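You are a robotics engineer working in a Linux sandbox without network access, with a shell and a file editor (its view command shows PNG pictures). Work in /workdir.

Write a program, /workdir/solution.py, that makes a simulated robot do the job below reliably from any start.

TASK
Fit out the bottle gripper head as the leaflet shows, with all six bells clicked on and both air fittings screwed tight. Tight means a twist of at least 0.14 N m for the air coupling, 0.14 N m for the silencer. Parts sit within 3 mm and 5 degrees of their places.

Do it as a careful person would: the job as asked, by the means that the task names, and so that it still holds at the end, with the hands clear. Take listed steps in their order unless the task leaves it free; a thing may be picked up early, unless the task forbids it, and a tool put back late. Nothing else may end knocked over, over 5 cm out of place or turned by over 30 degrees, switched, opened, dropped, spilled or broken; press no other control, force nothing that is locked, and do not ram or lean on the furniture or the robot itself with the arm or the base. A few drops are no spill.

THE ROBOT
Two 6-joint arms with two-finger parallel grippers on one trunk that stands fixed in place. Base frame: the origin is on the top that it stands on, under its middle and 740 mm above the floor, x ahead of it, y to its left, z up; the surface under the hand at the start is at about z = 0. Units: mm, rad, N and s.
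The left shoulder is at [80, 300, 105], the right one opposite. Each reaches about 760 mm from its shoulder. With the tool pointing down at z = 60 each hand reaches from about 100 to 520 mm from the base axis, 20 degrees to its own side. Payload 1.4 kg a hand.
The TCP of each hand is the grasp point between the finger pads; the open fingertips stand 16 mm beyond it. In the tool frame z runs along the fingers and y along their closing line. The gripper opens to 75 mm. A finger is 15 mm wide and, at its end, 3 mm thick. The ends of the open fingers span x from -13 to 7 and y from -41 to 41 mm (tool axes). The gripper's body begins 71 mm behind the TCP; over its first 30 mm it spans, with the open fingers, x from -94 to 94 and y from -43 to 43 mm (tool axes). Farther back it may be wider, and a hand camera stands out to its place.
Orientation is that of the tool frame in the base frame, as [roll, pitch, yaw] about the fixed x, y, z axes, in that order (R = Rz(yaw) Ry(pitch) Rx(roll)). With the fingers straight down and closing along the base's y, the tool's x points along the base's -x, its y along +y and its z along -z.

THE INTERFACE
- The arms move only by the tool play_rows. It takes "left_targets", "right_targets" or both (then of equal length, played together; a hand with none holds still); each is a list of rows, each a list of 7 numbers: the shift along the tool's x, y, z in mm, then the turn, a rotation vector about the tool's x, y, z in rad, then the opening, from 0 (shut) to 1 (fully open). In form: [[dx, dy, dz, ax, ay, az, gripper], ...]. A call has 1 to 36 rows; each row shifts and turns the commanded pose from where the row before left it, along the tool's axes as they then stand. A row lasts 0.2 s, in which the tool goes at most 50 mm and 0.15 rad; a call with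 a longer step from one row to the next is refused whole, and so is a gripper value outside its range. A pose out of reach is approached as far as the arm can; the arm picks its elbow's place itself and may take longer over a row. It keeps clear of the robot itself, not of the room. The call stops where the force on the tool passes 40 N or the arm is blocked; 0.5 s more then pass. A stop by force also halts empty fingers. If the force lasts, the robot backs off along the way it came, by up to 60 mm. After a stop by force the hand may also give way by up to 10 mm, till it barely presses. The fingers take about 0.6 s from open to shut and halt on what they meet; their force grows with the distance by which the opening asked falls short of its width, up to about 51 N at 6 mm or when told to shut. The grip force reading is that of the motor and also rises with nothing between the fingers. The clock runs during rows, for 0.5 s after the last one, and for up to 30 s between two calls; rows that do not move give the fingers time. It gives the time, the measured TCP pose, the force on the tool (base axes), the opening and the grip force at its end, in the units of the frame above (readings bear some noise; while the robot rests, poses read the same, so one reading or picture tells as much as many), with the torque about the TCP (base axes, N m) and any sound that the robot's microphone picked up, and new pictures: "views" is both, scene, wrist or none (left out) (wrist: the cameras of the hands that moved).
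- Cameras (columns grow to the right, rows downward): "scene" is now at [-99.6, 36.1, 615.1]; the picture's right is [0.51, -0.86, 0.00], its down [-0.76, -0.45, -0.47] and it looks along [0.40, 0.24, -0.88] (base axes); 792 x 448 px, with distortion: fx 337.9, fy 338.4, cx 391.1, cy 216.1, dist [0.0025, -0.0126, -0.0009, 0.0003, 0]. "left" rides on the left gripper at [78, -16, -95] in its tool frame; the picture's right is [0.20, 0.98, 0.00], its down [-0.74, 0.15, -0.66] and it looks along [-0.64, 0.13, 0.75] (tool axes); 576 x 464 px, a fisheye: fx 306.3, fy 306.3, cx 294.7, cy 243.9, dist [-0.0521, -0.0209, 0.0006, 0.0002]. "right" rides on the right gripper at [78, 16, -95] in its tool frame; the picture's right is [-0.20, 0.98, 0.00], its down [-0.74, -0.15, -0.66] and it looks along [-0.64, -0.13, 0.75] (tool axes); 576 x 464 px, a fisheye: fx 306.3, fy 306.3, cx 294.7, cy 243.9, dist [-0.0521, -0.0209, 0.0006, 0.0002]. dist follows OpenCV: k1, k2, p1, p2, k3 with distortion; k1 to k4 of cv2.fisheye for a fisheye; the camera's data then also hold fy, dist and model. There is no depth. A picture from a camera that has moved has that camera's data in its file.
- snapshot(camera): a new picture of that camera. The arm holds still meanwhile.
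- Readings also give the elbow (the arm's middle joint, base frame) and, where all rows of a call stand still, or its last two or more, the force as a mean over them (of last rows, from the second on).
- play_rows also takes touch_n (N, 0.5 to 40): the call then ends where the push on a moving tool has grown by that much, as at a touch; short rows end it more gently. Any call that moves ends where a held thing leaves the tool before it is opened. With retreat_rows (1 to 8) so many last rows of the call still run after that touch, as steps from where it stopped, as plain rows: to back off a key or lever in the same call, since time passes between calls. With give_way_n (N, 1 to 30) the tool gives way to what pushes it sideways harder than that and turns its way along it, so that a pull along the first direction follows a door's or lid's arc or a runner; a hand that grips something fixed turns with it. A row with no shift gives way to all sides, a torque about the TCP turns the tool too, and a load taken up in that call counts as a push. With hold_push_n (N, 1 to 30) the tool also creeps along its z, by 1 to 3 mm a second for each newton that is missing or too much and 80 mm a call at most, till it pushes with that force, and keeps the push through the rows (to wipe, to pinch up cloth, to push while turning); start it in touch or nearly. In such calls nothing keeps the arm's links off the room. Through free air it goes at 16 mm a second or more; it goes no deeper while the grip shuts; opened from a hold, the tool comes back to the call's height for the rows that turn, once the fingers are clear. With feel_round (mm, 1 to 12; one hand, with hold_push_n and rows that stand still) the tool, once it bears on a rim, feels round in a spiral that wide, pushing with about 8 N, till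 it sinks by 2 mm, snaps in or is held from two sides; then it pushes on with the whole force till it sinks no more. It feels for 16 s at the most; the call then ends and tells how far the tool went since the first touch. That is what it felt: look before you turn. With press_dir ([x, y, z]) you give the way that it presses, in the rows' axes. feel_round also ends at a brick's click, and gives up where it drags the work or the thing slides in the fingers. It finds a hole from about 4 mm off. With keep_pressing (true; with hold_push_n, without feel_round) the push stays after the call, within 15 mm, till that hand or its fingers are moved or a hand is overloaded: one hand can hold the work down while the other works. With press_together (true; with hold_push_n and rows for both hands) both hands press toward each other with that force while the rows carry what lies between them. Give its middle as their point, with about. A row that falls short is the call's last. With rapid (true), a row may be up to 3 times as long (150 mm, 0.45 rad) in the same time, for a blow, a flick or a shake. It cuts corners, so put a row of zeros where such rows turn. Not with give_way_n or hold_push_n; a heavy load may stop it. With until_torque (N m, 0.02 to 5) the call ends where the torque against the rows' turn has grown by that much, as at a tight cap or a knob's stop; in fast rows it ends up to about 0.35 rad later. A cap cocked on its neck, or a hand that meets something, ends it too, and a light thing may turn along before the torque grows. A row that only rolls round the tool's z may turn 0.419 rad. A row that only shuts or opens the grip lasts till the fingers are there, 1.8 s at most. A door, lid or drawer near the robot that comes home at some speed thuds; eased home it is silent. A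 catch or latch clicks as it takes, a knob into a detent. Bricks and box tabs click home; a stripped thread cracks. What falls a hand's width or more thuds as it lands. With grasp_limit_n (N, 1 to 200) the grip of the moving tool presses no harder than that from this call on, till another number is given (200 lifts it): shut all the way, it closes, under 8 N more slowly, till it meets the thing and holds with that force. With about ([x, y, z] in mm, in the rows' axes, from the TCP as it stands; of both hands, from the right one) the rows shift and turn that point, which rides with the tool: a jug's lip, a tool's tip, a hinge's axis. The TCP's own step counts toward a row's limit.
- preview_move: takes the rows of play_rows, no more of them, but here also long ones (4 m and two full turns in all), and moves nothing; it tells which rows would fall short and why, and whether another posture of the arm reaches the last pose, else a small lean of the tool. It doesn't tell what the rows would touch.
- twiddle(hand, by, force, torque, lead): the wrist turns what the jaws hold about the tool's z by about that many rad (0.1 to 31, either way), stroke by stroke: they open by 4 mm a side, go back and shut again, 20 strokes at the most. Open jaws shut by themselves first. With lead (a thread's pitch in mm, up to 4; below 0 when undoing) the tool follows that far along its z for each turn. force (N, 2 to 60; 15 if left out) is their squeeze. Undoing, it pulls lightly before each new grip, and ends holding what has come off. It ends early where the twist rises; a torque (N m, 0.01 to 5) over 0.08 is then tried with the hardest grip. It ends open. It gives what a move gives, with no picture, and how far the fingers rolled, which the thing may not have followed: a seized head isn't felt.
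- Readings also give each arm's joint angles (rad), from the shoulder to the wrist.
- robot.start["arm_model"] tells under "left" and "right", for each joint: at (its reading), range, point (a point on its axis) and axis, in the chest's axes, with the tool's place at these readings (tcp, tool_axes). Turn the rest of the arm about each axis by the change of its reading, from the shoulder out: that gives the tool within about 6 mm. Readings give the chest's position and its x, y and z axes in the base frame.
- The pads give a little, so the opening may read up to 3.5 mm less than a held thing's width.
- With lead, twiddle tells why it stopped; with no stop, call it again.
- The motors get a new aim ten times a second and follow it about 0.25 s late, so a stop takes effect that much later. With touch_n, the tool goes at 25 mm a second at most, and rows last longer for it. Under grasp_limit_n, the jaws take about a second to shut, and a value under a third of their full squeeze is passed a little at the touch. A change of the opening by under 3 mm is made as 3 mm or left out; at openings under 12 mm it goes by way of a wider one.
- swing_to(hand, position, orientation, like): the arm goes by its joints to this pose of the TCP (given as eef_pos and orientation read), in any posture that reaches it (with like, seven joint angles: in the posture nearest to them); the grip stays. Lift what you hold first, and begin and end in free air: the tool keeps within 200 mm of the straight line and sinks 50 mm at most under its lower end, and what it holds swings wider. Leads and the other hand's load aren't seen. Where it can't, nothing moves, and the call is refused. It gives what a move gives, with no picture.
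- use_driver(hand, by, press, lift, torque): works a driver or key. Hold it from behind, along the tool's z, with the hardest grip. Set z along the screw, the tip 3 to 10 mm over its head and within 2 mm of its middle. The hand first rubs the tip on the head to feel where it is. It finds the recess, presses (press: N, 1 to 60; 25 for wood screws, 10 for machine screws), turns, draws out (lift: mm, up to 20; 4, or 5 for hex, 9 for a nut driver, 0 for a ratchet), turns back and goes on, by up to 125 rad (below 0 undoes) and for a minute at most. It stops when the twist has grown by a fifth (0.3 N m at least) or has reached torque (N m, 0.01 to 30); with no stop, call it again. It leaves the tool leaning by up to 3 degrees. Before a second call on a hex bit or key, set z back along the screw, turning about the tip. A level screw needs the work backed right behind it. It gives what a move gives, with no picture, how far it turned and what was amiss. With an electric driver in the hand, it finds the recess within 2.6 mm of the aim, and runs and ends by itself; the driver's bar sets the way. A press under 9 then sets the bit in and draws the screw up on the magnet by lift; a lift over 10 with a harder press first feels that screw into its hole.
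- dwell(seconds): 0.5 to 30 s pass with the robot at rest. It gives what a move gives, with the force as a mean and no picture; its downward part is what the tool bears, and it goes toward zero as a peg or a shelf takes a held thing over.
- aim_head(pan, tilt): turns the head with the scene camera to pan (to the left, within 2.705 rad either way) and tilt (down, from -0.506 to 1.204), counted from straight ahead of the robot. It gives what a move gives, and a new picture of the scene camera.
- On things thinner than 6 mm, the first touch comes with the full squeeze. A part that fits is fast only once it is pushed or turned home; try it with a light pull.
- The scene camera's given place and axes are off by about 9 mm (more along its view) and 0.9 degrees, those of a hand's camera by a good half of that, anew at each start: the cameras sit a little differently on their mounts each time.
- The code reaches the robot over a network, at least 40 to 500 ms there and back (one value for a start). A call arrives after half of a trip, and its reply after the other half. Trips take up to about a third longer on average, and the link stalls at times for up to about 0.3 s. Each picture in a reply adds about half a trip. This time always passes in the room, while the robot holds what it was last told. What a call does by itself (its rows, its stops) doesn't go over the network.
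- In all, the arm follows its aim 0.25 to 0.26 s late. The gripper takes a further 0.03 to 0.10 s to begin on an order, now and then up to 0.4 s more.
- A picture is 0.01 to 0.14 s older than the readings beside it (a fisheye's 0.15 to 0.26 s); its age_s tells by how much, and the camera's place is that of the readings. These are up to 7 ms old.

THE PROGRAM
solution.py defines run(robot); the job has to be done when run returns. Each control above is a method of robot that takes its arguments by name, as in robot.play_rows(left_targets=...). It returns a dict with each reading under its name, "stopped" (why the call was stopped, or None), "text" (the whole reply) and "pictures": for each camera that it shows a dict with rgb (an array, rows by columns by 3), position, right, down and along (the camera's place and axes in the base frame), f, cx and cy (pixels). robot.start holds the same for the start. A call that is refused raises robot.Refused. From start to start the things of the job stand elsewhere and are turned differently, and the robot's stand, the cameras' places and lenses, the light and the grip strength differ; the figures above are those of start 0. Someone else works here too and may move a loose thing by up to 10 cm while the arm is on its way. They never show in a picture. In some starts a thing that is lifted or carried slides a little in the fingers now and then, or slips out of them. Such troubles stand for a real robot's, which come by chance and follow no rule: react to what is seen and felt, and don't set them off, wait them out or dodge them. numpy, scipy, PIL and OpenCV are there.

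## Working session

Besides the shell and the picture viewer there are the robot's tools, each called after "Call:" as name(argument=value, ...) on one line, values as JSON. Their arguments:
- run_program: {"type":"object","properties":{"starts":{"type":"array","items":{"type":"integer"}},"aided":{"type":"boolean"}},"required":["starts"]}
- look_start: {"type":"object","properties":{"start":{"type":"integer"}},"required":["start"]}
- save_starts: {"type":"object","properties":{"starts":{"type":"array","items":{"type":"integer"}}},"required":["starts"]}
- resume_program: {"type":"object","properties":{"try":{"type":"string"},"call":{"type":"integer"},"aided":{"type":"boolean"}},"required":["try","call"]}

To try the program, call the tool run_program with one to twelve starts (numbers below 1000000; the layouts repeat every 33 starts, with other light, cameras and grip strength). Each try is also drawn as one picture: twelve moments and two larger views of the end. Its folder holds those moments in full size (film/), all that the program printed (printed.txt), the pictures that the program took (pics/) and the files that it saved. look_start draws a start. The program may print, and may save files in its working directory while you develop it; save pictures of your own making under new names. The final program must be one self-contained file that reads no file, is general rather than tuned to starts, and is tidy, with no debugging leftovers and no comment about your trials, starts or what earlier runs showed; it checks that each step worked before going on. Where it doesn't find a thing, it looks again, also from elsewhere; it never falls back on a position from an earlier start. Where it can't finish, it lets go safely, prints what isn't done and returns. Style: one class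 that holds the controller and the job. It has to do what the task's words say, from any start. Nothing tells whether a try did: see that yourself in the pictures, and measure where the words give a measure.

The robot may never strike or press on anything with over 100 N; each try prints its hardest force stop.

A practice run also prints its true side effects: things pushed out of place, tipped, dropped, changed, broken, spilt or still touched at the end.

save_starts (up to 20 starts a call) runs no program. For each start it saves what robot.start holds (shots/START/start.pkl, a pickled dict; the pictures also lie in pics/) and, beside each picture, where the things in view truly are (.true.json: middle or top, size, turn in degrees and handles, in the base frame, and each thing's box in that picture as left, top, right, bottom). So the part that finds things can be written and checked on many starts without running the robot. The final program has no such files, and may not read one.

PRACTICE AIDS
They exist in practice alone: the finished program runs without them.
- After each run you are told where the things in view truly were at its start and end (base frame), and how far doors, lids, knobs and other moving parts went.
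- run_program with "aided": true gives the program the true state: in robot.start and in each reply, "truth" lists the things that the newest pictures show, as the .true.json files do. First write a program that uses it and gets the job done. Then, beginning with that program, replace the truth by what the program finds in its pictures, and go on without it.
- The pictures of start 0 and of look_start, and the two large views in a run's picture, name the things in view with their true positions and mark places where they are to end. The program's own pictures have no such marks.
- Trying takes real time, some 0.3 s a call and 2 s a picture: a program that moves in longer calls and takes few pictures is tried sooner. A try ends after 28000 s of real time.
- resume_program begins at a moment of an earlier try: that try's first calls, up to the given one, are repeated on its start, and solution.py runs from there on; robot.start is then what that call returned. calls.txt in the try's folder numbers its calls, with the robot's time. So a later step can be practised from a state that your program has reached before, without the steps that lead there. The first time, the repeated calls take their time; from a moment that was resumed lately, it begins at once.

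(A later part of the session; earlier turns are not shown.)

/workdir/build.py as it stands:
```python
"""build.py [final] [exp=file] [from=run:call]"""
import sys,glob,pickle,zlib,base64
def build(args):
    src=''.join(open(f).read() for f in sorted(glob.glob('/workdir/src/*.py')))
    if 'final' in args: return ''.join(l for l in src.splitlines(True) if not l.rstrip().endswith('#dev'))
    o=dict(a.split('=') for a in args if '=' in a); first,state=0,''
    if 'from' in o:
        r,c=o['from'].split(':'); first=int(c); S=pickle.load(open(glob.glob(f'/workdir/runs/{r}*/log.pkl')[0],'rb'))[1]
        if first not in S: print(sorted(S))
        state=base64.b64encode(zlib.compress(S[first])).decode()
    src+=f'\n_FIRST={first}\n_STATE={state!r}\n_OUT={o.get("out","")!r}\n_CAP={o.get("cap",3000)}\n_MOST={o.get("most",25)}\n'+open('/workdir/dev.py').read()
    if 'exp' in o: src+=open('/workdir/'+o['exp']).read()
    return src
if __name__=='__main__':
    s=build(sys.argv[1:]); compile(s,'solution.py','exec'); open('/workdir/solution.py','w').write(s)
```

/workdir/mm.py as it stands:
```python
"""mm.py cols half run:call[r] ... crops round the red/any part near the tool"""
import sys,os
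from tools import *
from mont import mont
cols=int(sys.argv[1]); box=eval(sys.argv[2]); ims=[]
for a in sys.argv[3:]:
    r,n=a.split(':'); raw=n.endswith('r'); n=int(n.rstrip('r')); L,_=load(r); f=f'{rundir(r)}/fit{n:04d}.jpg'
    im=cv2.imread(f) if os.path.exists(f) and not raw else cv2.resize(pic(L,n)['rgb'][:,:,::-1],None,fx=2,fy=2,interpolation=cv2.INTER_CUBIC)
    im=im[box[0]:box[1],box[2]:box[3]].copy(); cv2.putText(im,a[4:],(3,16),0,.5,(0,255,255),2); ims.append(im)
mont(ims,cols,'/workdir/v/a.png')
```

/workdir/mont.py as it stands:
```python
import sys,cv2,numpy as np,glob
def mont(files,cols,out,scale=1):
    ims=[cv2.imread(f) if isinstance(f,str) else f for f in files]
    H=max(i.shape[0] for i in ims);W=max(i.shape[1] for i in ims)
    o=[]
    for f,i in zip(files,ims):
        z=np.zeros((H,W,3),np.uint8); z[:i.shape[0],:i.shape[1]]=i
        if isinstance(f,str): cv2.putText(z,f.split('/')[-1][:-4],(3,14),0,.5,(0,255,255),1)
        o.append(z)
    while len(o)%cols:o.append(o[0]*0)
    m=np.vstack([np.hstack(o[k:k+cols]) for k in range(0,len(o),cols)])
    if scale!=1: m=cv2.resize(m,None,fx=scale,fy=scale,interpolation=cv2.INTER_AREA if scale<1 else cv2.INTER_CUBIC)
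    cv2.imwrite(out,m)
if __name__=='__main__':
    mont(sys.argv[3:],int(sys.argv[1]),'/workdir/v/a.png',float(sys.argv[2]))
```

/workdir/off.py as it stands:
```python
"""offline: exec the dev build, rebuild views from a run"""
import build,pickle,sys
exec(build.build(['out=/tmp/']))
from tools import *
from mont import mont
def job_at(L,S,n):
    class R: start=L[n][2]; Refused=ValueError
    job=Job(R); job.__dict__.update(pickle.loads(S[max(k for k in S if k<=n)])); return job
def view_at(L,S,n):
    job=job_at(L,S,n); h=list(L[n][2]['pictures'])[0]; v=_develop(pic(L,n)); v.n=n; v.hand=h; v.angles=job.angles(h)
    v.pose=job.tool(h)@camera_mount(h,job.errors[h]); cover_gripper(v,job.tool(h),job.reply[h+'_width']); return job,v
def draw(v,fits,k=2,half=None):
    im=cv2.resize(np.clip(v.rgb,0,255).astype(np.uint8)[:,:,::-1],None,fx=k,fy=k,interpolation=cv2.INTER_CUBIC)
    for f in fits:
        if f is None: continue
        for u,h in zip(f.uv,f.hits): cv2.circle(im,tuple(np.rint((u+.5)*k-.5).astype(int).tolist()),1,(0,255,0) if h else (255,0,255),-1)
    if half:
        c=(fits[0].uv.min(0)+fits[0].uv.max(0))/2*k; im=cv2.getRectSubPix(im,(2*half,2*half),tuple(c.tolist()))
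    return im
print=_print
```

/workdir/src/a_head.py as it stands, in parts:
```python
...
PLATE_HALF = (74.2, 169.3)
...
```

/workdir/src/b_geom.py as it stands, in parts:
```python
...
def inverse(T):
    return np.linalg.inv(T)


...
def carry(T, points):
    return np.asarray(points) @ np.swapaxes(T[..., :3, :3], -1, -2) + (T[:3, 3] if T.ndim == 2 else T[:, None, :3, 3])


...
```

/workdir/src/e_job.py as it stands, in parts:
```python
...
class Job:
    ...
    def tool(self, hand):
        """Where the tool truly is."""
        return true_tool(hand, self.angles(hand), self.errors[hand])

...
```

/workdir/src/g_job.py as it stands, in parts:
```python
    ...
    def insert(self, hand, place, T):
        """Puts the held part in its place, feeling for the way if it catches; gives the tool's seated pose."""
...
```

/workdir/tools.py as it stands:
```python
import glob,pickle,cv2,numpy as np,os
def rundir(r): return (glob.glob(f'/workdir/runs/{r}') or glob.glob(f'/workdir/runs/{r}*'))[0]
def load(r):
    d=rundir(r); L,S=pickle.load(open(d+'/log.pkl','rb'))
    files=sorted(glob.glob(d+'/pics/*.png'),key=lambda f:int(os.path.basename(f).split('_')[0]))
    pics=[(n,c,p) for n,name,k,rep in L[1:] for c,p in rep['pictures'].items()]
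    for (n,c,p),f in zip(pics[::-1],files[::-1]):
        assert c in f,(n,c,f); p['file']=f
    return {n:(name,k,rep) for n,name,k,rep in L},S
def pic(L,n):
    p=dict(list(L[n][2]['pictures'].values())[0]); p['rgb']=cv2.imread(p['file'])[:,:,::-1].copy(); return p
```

```bash
cd /workdir && for s in 35; do echo == $s; awk -F'[][]' '$2>=113 && $2<=140' runs/023_start$s/say.txt | cut -c1-170; done;  echo == 33; awk -F'[][]' '$2>=172 && $2<=186' runs/023_start33/say.txt | cut -c1-170; for s in 61 65 34 52 55; do echo == $s; grep -E 'cost|DROP|!!|no plan|pick|tumbled|grip' runs/023_start$s/say.txt | cut -c1-150 | awk '/DROP/{n++} n>0' | head -28; done
```

```text
== 35
[113]   DROPPED pin [266. 274. 185.] over plate
[113] !! Trying again: a swing was stopped: injected drop
[117] search [186. 266.  20.] 2.0 {'pin': 1}
[118] search [150. 336.  20.] 2.0 {'pin': 1}
[120] search [221. 266.  20.] 2.0 {'pin': 1}
[123] search [321. 216.  70.] 2.0 {'pin': 1}
[125]   tumbled pin None (np.float64(0.9655172413793104), array([289.27, 240.18,  61.68]), np.float64(148.1916623739818))
[127]   sits 0.36363636363636365 0.3055555555555556
[131]   sits 0.2727272727272727 0.3333333333333333
[135]   sits 1.0 0.25
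[139]   sits 1.0 0.3055555555555556
== 33
[172]   DROPPED pin [295. 143. 170.] over plate
[172] !! Trying again: a swing was stopped: injected drop
[176] search [211.  57.  20.] 2.0 {'pin': 1}
[177] search [524. -87.  20.] 2.0 {'pin': 1}
[179] search [490. -17.  20.] 2.0 {'pin': 1}
[181] search [312. 132.  70.] 2.0 {'pin': 1}
[183]   tumbled pin False (np.float64(0.2564102564102564), array([237.55, 190.17,  96.5 ]), np.float64(123.05289494977563))
[183]   tumbled pin False (np.float64(0.7666666666666667), array([255.95, 184.42,  73.14]), np.float64(120.8298896149447))
[183] pin no plan, missing 0
[183] pin [(256, 184, 73, 120, 132)]
[183] sleeve [(424, 248, 0, 0, 180), (309, -229, 0, 0, 371), (166, 150, -2, 0, 276), (277, -44, -1, 0, 192), (239, -129, 1, 0, 398), (515, -53, 0, 0, 342)]
[183] bell [(454, 728, 0, 0, 347), (182, 703, 1, 0, 354), (81, 469, -1, 0, 787), (361, 452, 1, 0, 393), (242, 478, 0, 0, 230), (257, 596, 1, 0, 286)]
[183] coupling [(422, 625, 12, 89, 375)]
[183] silencer [(468, 248, 13, 90, 322)]
[185]   sits 0.0 0.0
[186] pin no plan, missing 0
[186] pin [(256, 184, 73, 120, 132)]
[186] sleeve [(424, 248, 0, 0, 180), (309, -229, 0, 0, 371), (166, 150, -2, 0, 276), (277, -44, -1, 0, 192), (239, -129, 1, 0, 398), (515, -53, 0, 0, 342)]
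[186] bell [(454, 728, 0, 0, 347), (182, 703, 1, 0, 354), (81, 469, -1, 0, 787), (361, 452, 1, 0, 393), (242, 478, 0, 0, 230), (257, 596, 1, 0, 286)]
[186] coupling [(422, 625, 12, 89, 375)]
[186] silencer [(468, 248, 13, 90, 322)]
== 61
[32]   DROPPED pin [346.  83. 158.] over plate
[32] !! Trying again: a swing was stopped: injected drop
[39]   tumbled pin None (np.float64(0.9411764705882353), array([347.33,  84.87,  65.19]), np.float64(151.30559995446725))
[41] pin left cost -7.9 [453. 129.  -2.] 0 -> [41.26  0.    0.  ] lean 9 t 95.6
[44]   pick (0.0, array([-0., -0.,  0.]))
[44] pin left cost -7.9 [490. 213.   0.] 0 -> [41.26  0.    0.  ] lean 9 t 100.8
[48]   pick (0.99, array([0.83, 1.71, 0.81]))
[51]   grip 12.4 49.8 [ 0.43  0.29 -0.18]
[80] pin right cost -10.7 [ 352. -222.   -1.] 0 -> [-41.26 -82.52   0.  ] lean 9 t 180.9
[83]   pick (0.97, array([-1.14, -0.35,  0.81]))
[86]   grip 12.6 49.5 [-0.14  0.11  0.88]
[92]   DROPPED pin [ 361. -161.  168.] 
[92] !! Trying again: a swing was stopped: injected drop
[98]   tumbled pin 0.7107692307692308 (np.float64(1.0), array([ 403.01, -127.2 ,   13.44]), np.float64(26.658519106908024))
[98] pin right cost -10.7 [ 461. -102.   -1.] 0 -> [-41.26 -82.52   0.  ] lean 9 t 208.0
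[101]   pick (0.97, array([-0.76, -2.67,  2.  ]))
[104]   grip 12.4 49.9 [-0.68 -1.13  0.14]
[110]   DROPPED pin [284.  67. 158.] over plate
[110] !! Trying again: a swing was stopped: injected drop
[117]   tumbled pin False (np.float64(0.55), array([314.82,  94.33,  76.33]), np.float64(166.11634007933645))
[117]   tumbled pin False (np.float64(0.23728813559322035), array([337.26,  74.42,  87.97]), np.float64(114.67022287425092))
[122]   tumbled pin None (np.float64(1.0), array([301.57, 137.79,  31.73]), np.float64(0.7817690462512284))
[123] pin right cost -10.7 [ 422. -278.   -0.] 0 -> [-41.26 -82.52   0.  ] lean 9 t 261.1
[126]   pick (0.97, array([-1.05,  0.35,  0.83]))
[129]   grip 12.6 49.8 [ 0.25 -0.74  0.09]
[143] pin right cost -10.1 [ 225. -240.   -1.] 0 -> [-41.26   0.     0.  ] lean 20 t 291.8
[147]   pick (0.96, array([-0.43,  1.58,  0.64]))
[150]   grip 12.6 50.1 [ 0.3  -0.33  0.46]
== 65
[29]   DROPPED pin [383. -28. 161.] over plate
[29] !! Trying again: a swing was stopped: injected drop
[34] pin right cost -9.9 [ 282. -535.   -0.] 0 -> [41.26 82.52  0.  ] lean 20 t 81.5
[37]   pick (0.97, array([-0.97, -0.06,  1.89]))
[40]   grip 12.4 59.4 [0.86 0.14 0.25]
[54] pin right cost -9.4 [ 256. -400.   -1.] 0 -> [-41.26  82.52   0.  ] lean 9 t 115.0
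[58]   pick (0.98, array([0.85, 0.17, 1.73]))
[61]   grip 12.4 60.0 [ 0.29 -0.93  0.8 ]
[75] pin right cost -9.3 [ 274. -289.    0.] 0 -> [41.26  0.    0.  ] lean 9 t 147.8
[79]   pick (0.97, array([-0.16,  0.37, -0.15]))
[82]   grip 12.4 60.0 [ 0.49 -0.5   0.24]
[89]   DROPPED pin [352. -67. 108.] over plate
[89] !! Trying again: a move was stopped: injected drop
[98]   tumbled pin None (np.float64(0.9625), array([351.89, -65.92,  65.7 ]), np.float64(38.65484235814218))
[98] pin right cost -7.8 [ 515. -428.   -0.] 0 -> [ 41.26 -82.52   0.  ] lean 9 t 183.2
[101]   pick (0.96, array([-2.07,  1.54,  0.44]))
[104]   grip 12.4 60.0 [-0.41 -0.22 -0.21]
[109]   DROPPED pin [ 511. -427.  118.] 
[109] !! Trying again: a move was stopped: injected drop
[116]   tumbled pin 0.5604123711340206 (np.float64(0.7040816326530612), array([ 490.06, -420.54,   35.49]), np.float64(129.87065325897973))
[117] pin right cost 1.6 [352. -66.  66.] 38 -> [ 280. -451.   35.] lean 20 t 212.5
[120]   pick (0.35, array([5.31, 7.58, 0.11]))
[120] pin right cost 5.2 [ 639. -407.   -0.] 0 -> [ 324. -498.   34.] lean 38 t 220.7
[124]   pick (0.89, array([-0.27,  2.  , -0.16]))
[127]   grip 12.4 60.2 [ 0.36 -0.48  0.78]
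[132]   DROPPED pin [ 624. -402.  140.] 
[132] !! Trying again: a move was stopped: injected drop
[139] pin right cost 5.6 [352. -66.  66.] 38 -> [ 280. -451.   35.] lean 20 t 249.5
== 34
[53]   DROPPED pin [ 358. -297.  160.] over plate
[53] !! Trying again: a swing was stopped: injected drop
[62]   tumbled pin None (np.float64(0.9285714285714286), array([ 357.59, -166.61,   59.09]), np.float64(134.65400015537725))
[62] pin right cost -7.2 [ 413. -316.   -1.] 0 -> [41.26  0.    0.  ] lean 9 t 137.3
[65]   pick (0.92, array([-0.44,  2.43,  0.81]))
[68]   grip 12.4 54.7 [0.06 0.32 0.65]
[85] !! Trying again: a move was stopped: stopped in row 1 (right hand): the force on the tool passed its limit at 40 N (the readings are from after t
[95] pin right cost -7.6 [ 237. -634.    0.] 0 -> [41.26  0.    0.  ] lean 9 t 185.7
[99]   pick (0.97, array([-1.71, -0.01,  0.86]))
[102]   grip 12.4 54.1 [0.3  0.19 0.63]
[123] !! Trying again: a pin does not go in
[133] pin right cost -7.6 [ 236. -608.    0.] 0 -> [41.26  0.    0.  ] lean 9 t 275.1
[137]   pick (0.95, array([0.19, 0.27, 1.2 ]))
[140]   grip 12.4 54.7 [-0.03 -0.55  0.7 ]
[162] !! Trying again: a pin does not go in
[172] pin right cost -7.6 [ 236. -611.    0.] 0 -> [41.26  0.    0.  ] lean 9 t 365.3
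[176]   pick (0.94, array([-0.03, -0.06,  0.65]))
[179]   grip 12.4 53.7 [1.76 0.1  1.12]
[202] !! Trying again: a pin does not go in
[212] pin right cost -7.6 [ 236. -607.    0.] 0 -> [41.26  0.    0.  ] lean 9 t 456.3
[216]   pick (0.97, array([-1.16, -1.33,  1.14]))
[219]   grip 12.4 54.4 [0.25 0.24 1.16]
[225]   DROPPED pin [ 361. -426.  165.] 
[225] !! Trying again: a swing was stopped: injected drop
[231] pin right cost -7.6 [ 368. -560.   -0.] 0 -> [41.26  0.    0.  ] lean 9 t 483.6
[234]   pick (0.98, array([-0.36,  1.49,  1.53]))
[237]   grip 12.4 54.1 [-0.56  0.38  0.89]
[244]   DROPPED pin [ 357. -247.  149.] over plate
== 52
[112]   DROPPED pin [280. -42. 170.] 
[112] !! Trying again: a swing was stopped: injected drop
[119] pin right cost 0.9 [ 542. -147.    0.] 0 -> [238.  -9.  35.] lean 20 t 242.9
[122]   pick (0.96, array([1.37, 0.47, 0.94]))
[125]   grip 12.5 52.0 [1.14 0.1  0.3 ]
[136] pin left cost -7.0 [240.  -5.   0.] 0 -> [41.26 82.52  0.  ] lean 9 t 278.5
[139]   pick (0.99, array([ 0.16,  0.93, -1.46]))
[142]   grip 12.5 51.9 [0.69 0.7  1.21]
[148]   DROPPED pin [319.  95. 165.] over plate
[148] !! Trying again: a swing was stopped: injected drop
[155]   tumbled pin None (np.float64(0.5283018867924528), array([339.31, 168.96,  60.76]), np.float64(19.291563861887994))
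[157]   tumbled pin False None
[157]   tumbled pin False None
[157]   tumbled pin False None
[157]   tumbled pin False (np.float64(0.7843137254901961), array([333.13, 250.96,  65.24]), np.float64(21.37749933357674))
[157] pin left cost 0.6 [333. 251.  65.] 21 -> [364. 493.  34.] lean 20 t 311.6
[160]   pick (0.62, array([ 2.73,  4.57, -6.14]))
[160] pin left cost -3.0 [336. 256.  59.] 1 -> [41.26 82.52  0.  ] lean 9 t 318.7
[164]   pick (0.68, array([-1.17, -1.73,  3.08]))
[167]   grip 0.0 40.0 [-0.06 -0.49  0.6 ]
[167] !! Trying again: the fingers missed a pin
[173] pin left cost 1.0 [335. 254.  62.] 2 -> [41.26 82.52  0.  ] lean 9 t 333.1
[176]   pick (0.68, array([-0.83, -0.75,  1.42]))
[179]   grip 0.0 35.5 [0.54 0.31 1.21]
[179] !! Trying again: the fingers missed a pin
[185] pin left cost 5.0 [334. 253.  64.] 3 -> [41.26 82.52  0.  ] lean 9 t 347.0
[188]   pick (0.65, array([1.04, 0.83, 1.1 ]))
[191]   grip 0.0 39.9 [-0.71  0.52 -0.48]
== 55
[113]   DROPPED pin [ 341. -467.  160.] 
[113] !! Trying again: a move was stopped: injected drop
[119] pin right cost -7.5 [ 350. -472.    0.] 0 -> [-41.26 -82.52   0.  ] lean 9 t 205.1
[122]   pick (0.97, array([0.09, 0.32, 0.13]))
[125]   grip 12.9 55.5 [1.19 0.44 0.91]
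[139] pin right cost 33.8 [ 746. -167.   -1.] 0 -> [ 387. -378.   35.] lean 59 t 231.2
[143]   pick (0.88, array([-0.52, -1.53, -0.7 ]))
[147]   grip 12.6 55.9 [-6.19  2.66 -0.8 ]
[156] pin right cost -7.0 [ 395. -376.    0.] 0 -> [-41.26  82.52   0.  ] lean 9 t 262.5
[160]   pick (0.98, array([ 3.22,  4.65, -0.01]))
[163]   grip 12.6 55.8 [ 0.44 -0.68  0.14]
[178] pin right cost 14.7 [683. -61.  -1.] 0 -> [ 388. -412.   34.] lean 52 t 291.4
[182]   pick (0.93, array([ 0.05, -1.24,  0.23]))
[185]   grip 12.6 56.6 [-1.28  0.48  0.82]
[194] pin right cost -6.9 [ 397. -415.    0.] 0 -> [-41.26   0.     0.  ] lean 9 t 321.6
[198]   pick (0.97, array([-2.74,  3.3 , -0.01]))
[201]   grip 12.6 56.0 [1.14 0.6  1.62]
[215] sleeve right cost -9.1 [ 320. -310.   -0.] 0 -> [ 41.26 -82.52   0.  ] lean 9 t 349.1
[219]   pick (0.84, array([ 0.23, -0.25, -0.34]))
[222]   grip 4.1 56.0 [-0.18 -0.28 -0.81]
[236] sleeve right cost -8.1 [ 532. -257.   -1.] 0 -> [41.26 82.52  0.  ] lean 20 t 375.9
[240]   pick (0.93, array([-2.01, -0.46,  0.66]))
[243]   grip 4.1 55.8 [-0.43  0.33 -0.8 ]
[257] sleeve right cost -8.0 [ 490. -468.   -2.] 0 -> [41.26  0.    0.  ] lean 20 t 404.8
[261]   pick (0.97, array([-1.35,  0.03,  2.5 ]))
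[265]   grip 4.4 55.9 [ 0.3  -0.16  1.34]
[280] sleeve right cost 28.8 [ 755. -270.   -1.] 0 -> [ 403. -377.   37.] lean 59 t 455.4
[284]   pick (0.96, array([-1.46,  1.72,  0.39]))
```

```bash
cd /workdir && cat > /tmp/a5.py <<'E'
import os,glob,re,pickle,numpy as np
os.chdir('/workdir'); import sys; sys.path.insert(0,'/workdir')
exec(open('off.py').read())
for d in sorted(glob.glob('runs/0[12]*_start*')):
    if int(d[5:8])<16 or not os.path.exists(d+'/log.pkl'): continue
    L,S=load(d[5:]); out=[]; last=-99
    for n in sorted(L):
        r=L[n][2]
        if 'left the tool' in str(r.get('stopped')) and n-last>8:
            last=n
            h='left' if 'left hand' in r['stopped'] else 'right'
            try: job=job_at(L,S,n)
            except Exception as e: continue
            m=n
            while m>0 and 'grasp_limit_n' not in (L[m][1] or {}): m-=1
            at=carry(inverse(job.plate),job.tool(h)[:3,3])
            out.append(f"{n}:w{L[m][2][h+'_width']:.0f} dt{r['time']-L[m][2]['time']:.1f} z{r[h+'_eef_pos'][2]:.0f}{' PLATE' if (abs(at[:2])<np.array(PLATE_HALF)+25).all() else ''};")
    if out: print(d[5:],*out)
E
python3 /tmp/a5.py; rm -f v/a.png; python3 mm.py 4 "(0,700,200,950)" 023_start35:125r 023_start35:135r 023_start33:183r 023_start61:39r 023_start61:117r 023_start61:122r 023_start65:98r 023_start34:62r 023_start52:155r 023_start52:157r 023_start52:164r 023_start61:98r; python3 -c "
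import cv2; im=cv2.imread('/workdir/v/a.png'); cv2.imwrite('/workdir/v/a.png',cv2.resize(im,None,fx=.5,fy=.5,interpolation=cv2.INTER_AREA))"
```

```text
016_start0 214:w28 dt0.0 z36; 374:w28 dt1.6 z82; 600:w26 dt6.4 z148;
016_start3 273:w28 dt1.0 z52;
016_start4 588:w26 dt6.7 z162;
016_start6 266:w29 dt11.8 z122 PLATE; 275:w29 dt24.7 z140; 322:w28 dt0.9 z46; 343:w28 dt4.4 z160; 493:w52 dt2.6 z139;
016_start8 248:w29 dt3.4 z164; 304:w28 dt1.7 z96; 315:w28 dt16.2 z164; 325:w28 dt26.4 z142;
018_start0 373:w52 dt2.2 z143; 610:w25 dt2.4 z146;
018_start19 439:w53 dt5.3 z190; 490:w26 dt2.2 z111;
018_start22 291:w22 dt0.0 z31;
018_start6 586:w57 dt123.0 z168;
021_start16 68:w13 dt5.3 z172; 176:w12 dt2.5 z122; 422:w52 dt2.5 z138; 438:w52 dt4.6 z163 PLATE; 641:w26 dt6.6 z156;
021_start9 116:w12 dt2.8 z158; 536:w26 dt2.2 z128;
022_start18 139:w12 dt3.3 z159; 257:w45 dt9.5 z37;
022_start24 69:w13 dt2.5 z116; 321:w4 dt4.3 z163; 478:w52 dt3.9 z155; 493:w52 dt6.6 z173 PLATE;
022_start25 128:w12 dt2.1 z115; 441:w53 dt2.6 z160; 488:w53 dt18.6 z167;
022_start26 343:w53 dt3.2 z160; 401:w51 dt2.9 z160;
022_start30 495:w26 dt6.2 z187;
023_start62 255:w13 dt2.4 z160;
023_start64 338:w52 dt2.5 z162; 451:w53 dt4.3 z170;
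```

View /workdir/v/a.png

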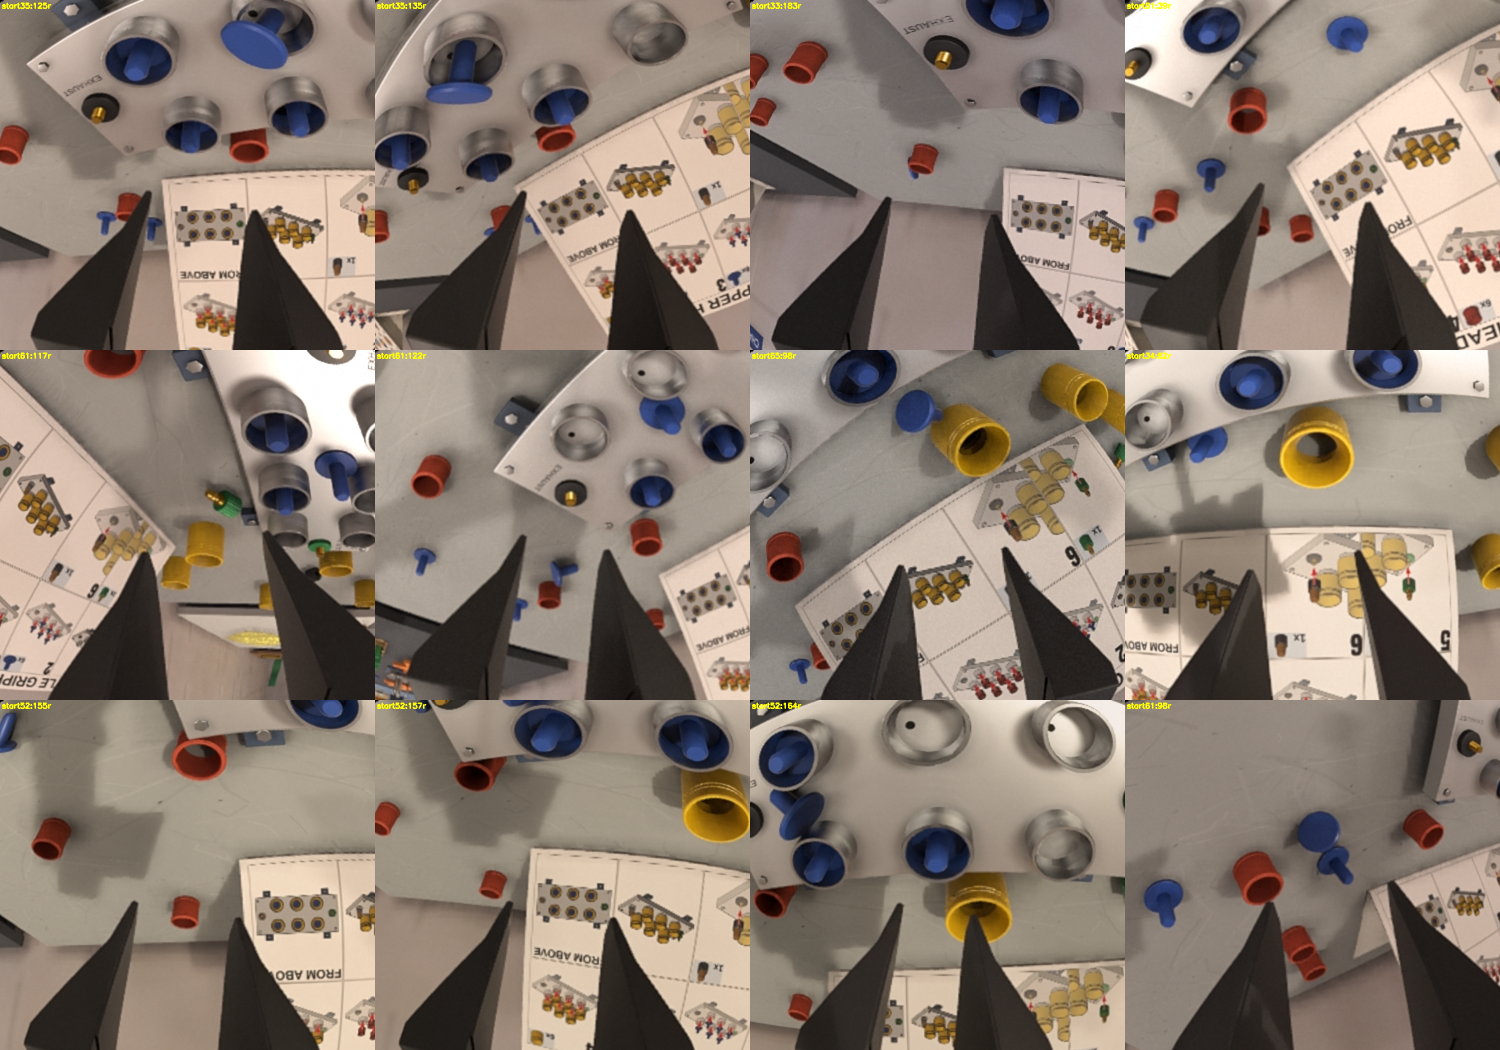

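```bash
cd /workdir && grep -hE 'sits [0-9.]+ [0-9.]+$' runs/02[123]_*/say.txt | awk '{printf "%.1f %.2f\n",$3,$4}' | sort | uniq -c | sort -k2,3 | head -40; awk -F'[][]' '$2>=160 && $2<=260' runs/023_start61/say.txt | grep -E 'cost|DROP|!!|no plan|pick|tumbled|grip|sits' | cut -c1-150 | head -30
```

```text
     85 0.0 0.00
      2 0.1 0.33
      2 0.2 0.33
      2 0.3 0.33
      1 0.4 0.31
      1 0.4 0.33
      3 0.5 0.31
      1 0.5 0.33
      2 0.6 0.31
      3 0.7 0.31
      1 0.8 0.31
      1 0.9 0.28
    197 1.0 0.00
      2 1.0 0.03
      1 1.0 0.06
      2 1.0 0.25
      5 1.0 0.28
      3 1.0 0.31
[163]   sits 1.0 0.0
[165] pin left cost -6.2 [302. 138.  32.] 0 -> [41.26 82.52  0.  ] lean 9 t 333.5
[168]   pick (0.96, array([-0.82, -0.49,  0.33]))
[171]   grip 12.4 50.0 [ 0.96 -0.38  0.06]
[185]   sits 1.0 0.0
[187] pin right cost 3.5 [ 403. -129.   17.] 61 -> [250. -73.  36.] lean 38 t 369.5
[190]   pick (0.99, array([ 0.58,  1.62, -1.9 ]))
[193]   grip 0.0 38.8 [ 0.33 -0.1  -0.18]
[193] !! Trying again: the fingers missed a pin
[199] pin right cost 8.9 [ 403. -127.   15.] 68 -> [250. -73.  36.] lean 46 t 388.8
[202]   pick (0.99, array([ 0.75, -1.45,  0.27]))
[205]   grip 0.0 38.9 [-0.4  -0.73  0.46]
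[205] !! Trying again: the fingers missed a pin
[211] pin right cost 12.9 [ 404. -129.   15.] 70 -> [250. -73.  37.] lean 46 t 406.2
[214]   pick (0.98, array([ 0.61,  1.09, -0.48]))
[217]   grip 0.0 33.7 [ 1.83 -0.51  0.3 ]
[217] !! Trying again: the fingers missed a pin
[223] pin right cost 16.9 [ 405. -128.   15.] 68 -> [250. -73.  36.] lean 46 t 423.9
[226]   pick (1.0, array([-0.47, -0.94,  0.38]))
[229]   grip 0.0 36.5 [-0.43 -0.07  0.28]
[229] !! Trying again: the fingers missed a pin
[235] pin right cost 21.4 [ 404. -129.   15.] 70 -> [ 253. -102.   38.] lean 9 t 440.6
[238]   pick (0.81, array([-0.74,  0.24,  0.71]))
[241]   grip 0.0 38.2 [0.5  0.31 0.47]
[241] !! Trying again: the fingers missed a pin
[247] pin right cost 24.9 [ 404. -129.   16.] 64 -> [250. -73.  35.] lean 46 t 458.1
[250]   pick (0.98, array([ 0.22,  0.16, -0.76]))
[253]   grip 0.0 38.2 [0.15 0.54 0.92]
[253] !! Trying again: the fingers missed a pin
[259] pin right cost 29.4 [ 404. -128.   15.] 70 -> [ 253. -102.   38.] lean 9 t 475.5
```

```bash
cd /workdir && for s in 51 62 64 54 55; do echo == $s; grep -E 'DROP|!!|no plan|tumbled| (8[0-9]|9[0-9]|1[0-9][0-9]) ->' runs/023_start$s/say.txt | grep -v 'injected drop' | grep -vE '(coupling|silencer) (left|right)' | cut -c1-130 | head -24; done
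```

```text
== 51
[54]   DROPPED pin [ 262. -557.   81.] 
[62]   tumbled pin 0.41191489361702127 (np.float64(0.6382978723404256), array([  75.11, -462.29,   19.54]), np.float64(21.52731307
[267]   DROPPED sleeve [ 235. -756.  109.] 
[345]   DROPPED bell [ 338. -143.  161.] over plate
[384]   DROPPED bell [ 475. -109.   68.] 
[392]   tumbled bell 0.3953488372093023 (np.float64(0.9882352941176471), array([ 345.11, -122.65,   62.41]), np.float64(92.0697013
[529] bell right cost 10.7 [ 345. -121.   60.] 89 -> [ 197. -627.   41.] lean 20 t 941.4
[541]   DROPPED bell [346. -96. 124.] over plate
[548] bell left cost 39.9 [378. -80.  28.] 90 -> [361. 128.  36.] lean 58 t 983.0
[551] bell left cost 40.8 [378. -80.  28.] 90 -> [362. 127.  37.] lean 55 t 995.3
[562]   tumbled bell 0.4721052631578947 (np.float64(0.7850467289719626), array([ 345.19, -130.03,   59.09]), np.float64(90.5386411
[562] bell right cost 5.6 [ 345. -130.   59.] 90 -> [ 196. -626.   40.] lean 0 t 1027.2
[574]   DROPPED bell [ 405. -299.  163.] 
[583] bell right cost 5.8 [ 388. -169.   26.] 90 -> [ 197. -630.   40.] lean 0 t 1068.3
[598] bell right cost 57.7 [ 190. -605.   27.] 90 -> [243.  22.  35.] lean 0 t 1097.7
[611]   DROPPED bell [ 291. -560.  163.] 
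[667]   DROPPED coupling [ 373. -263.  163.] over plate
[896] !! The head is fitted out.
== 62
[135] !! Trying again: the robot is in its own way
[158]   DROPPED pin [ 334. -400.  172.] 
[164]   tumbled pin False (np.float64(0.15517241379310345), array([ 279.57, -248.9 ,   69.69]), np.float64(57.73625518973623))
[164]   tumbled pin False (np.float64(0.34210526315789475), array([ 302.93, -258.7 ,   41.5 ]), np.float64(60.724458643165185))
[164] pin right cost 1.1 [ 430. -415.   19.] 112 -> [ 367. -473.   21.] lean 19 t 253.6
[179] pin right cost 59.4 [ 344. -465.   19.] 112 -> [ 295. -550.   20.] lean 0 t 274.9
[195] pin right cost 10.5 [ 315. -538.   19.] 112 -> [  37. -649.   39.] lean 38 t 297.6
[207]   DROPPED pin [ 286. -553.  162.] 
[213] pin right cost 68.9 [ 213. -550.   19.] 112 -> [ 396. -474.   20.] lean 9 t 324.6
[225]   DROPPED pin [ 242. -560.  162.] 
[231] pin right cost 59.5 [ 238. -522.   19.] 112 -> [ 295. -575.   20.] lean 0 t 345.3
[246] pin right cost 11.3 [ 317. -566.   19.] 112 -> [  37. -649.   39.] lean 38 t 365.7
[255] !! Trying again: a move was stopped: stopped in row 6 (right hand): the held thing left the tool; the commanded pose is now 
[273]   DROPPED pin [ 262. -352.  168.] 
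[374]   DROPPED sleeve [ 265. -562.  166.] 
[422] sleeve right cost 57.9 [ 409. -519.   20.] 90 -> [ 346. -549.   27.] lean 9 t 585.3
[435]   DROPPED sleeve [ 396. -511.  163.] 
[546]   DROPPED bell [351. 277. 143.] 
[851] !! The head is fitted out.
== 64
[324]   DROPPED bell [235. -13. 163.] 
[338] !! Trying again: a move was stopped: stopped in row 5 (right hand): the held thing left the tool; the commanded pose is now 
[451] !! Trying again: a swing was stopped: stopped in row 7 (left hand): the held thing left the tool; the commanded pose is now 
[460] bell left cost 67.6 [308. 311.  51.] 179 -> [340. 227.  40.] lean 29 t 704.6
[473]   DROPPED bell [340. 228. 158.] 
[516] bell right cost 21.7 [ 114. -182.   26.] 90 -> [ 292. -576.   39.] lean 27 t 790.5
[521] !! Trying again: the robot is in its own way
[527] bell right cost 17.7 [ 117. -182.   29.] 89 -> [ 314. -551.   38.] lean 13 t 812.0
[542] bell right cost 57.7 [ 303. -530.   27.] 90 -> [ 364. -502.   35.] lean 0 t 844.5
[555]   DROPPED bell [ 324. -534.  162.] 
[561] bell right cost 57.9 [ 298. -537.   28.] 90 -> [ 364. -527.   35.] lean 0 t 868.4
[575]   DROPPED bell [ 365. -528.  123.] 
[583] bell right cost 58.2 [ 395. -521.   28.] 90 -> [ 339. -554.   34.] lean 9 t 897.2
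[586] bell right cost 14.7 [ 380. -567.   28.] 89 -> [ 219. -575.   37.] lean 38 t 904.2
[599]   DROPPED bell [ 340. -536.  154.] 
[653]   DROPPED coupling [ 316. -528.  140.] 
[849] !! The head is fitted out.
== 54
[85]   DROPPED pin [524. -99.  81.] 
[125]   DROPPED pin [ 417. -502.  160.] 
[143]   DROPPED pin [ 381. -178.  163.] over plate
[160]   DROPPED pin [362. -78. 174.] 
[166]   tumbled pin False (np.float64(0.1794871794871795), array([ 349.47, -142.44,   50.61]), np.float64(88.0928351150297))
[166]   tumbled pin False None
[357]   DROPPED sleeve [ 589. -342.  121.] 
[502]   DROPPED bell [182. -36. 196.] 
[520] !! Trying again: a bell lies amiss in the fingers
[594] bell left cost 9.5 [216. 255.  27.] 90 -> [176.  30.  33.] lean 35 t 1066.8
[597] bell left cost 13.7 [213. 226.  29.] 89 -> [176.  30.  33.] lean 35 t 1076.2
[814] !! The head is fitted out.
== 55
[113]   DROPPED pin [ 341. -467.  160.] 
[370]   DROPPED sleeve [ 654. -445.  140.] 
[378] sleeve no plan, missing 0
[381] sleeve no plan, missing 0
[384] sleeve no plan, missing 0
[387] sleeve no plan, missing 0
[390] sleeve no plan, missing 0
[393] sleeve no plan, missing 0
[396] sleeve no plan, missing 0
[399] sleeve no plan, missing 0
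[402] sleeve no plan, missing 0
[405] sleeve no plan, missing 0
[408] sleeve no plan, missing 0
[411] sleeve no plan, missing 0
[414] sleeve no plan, missing 0
[417] sleeve no plan, missing 0
[420] sleeve no plan, missing 0
[423] sleeve no plan, missing 0
[426] sleeve no plan, missing 0
[429] sleeve no plan, missing 0
[432] sleeve no plan, missing 0
[435] sleeve no plan, missing 0
[438] sleeve no plan, missing 0
[441] sleeve no plan, missing 0
```

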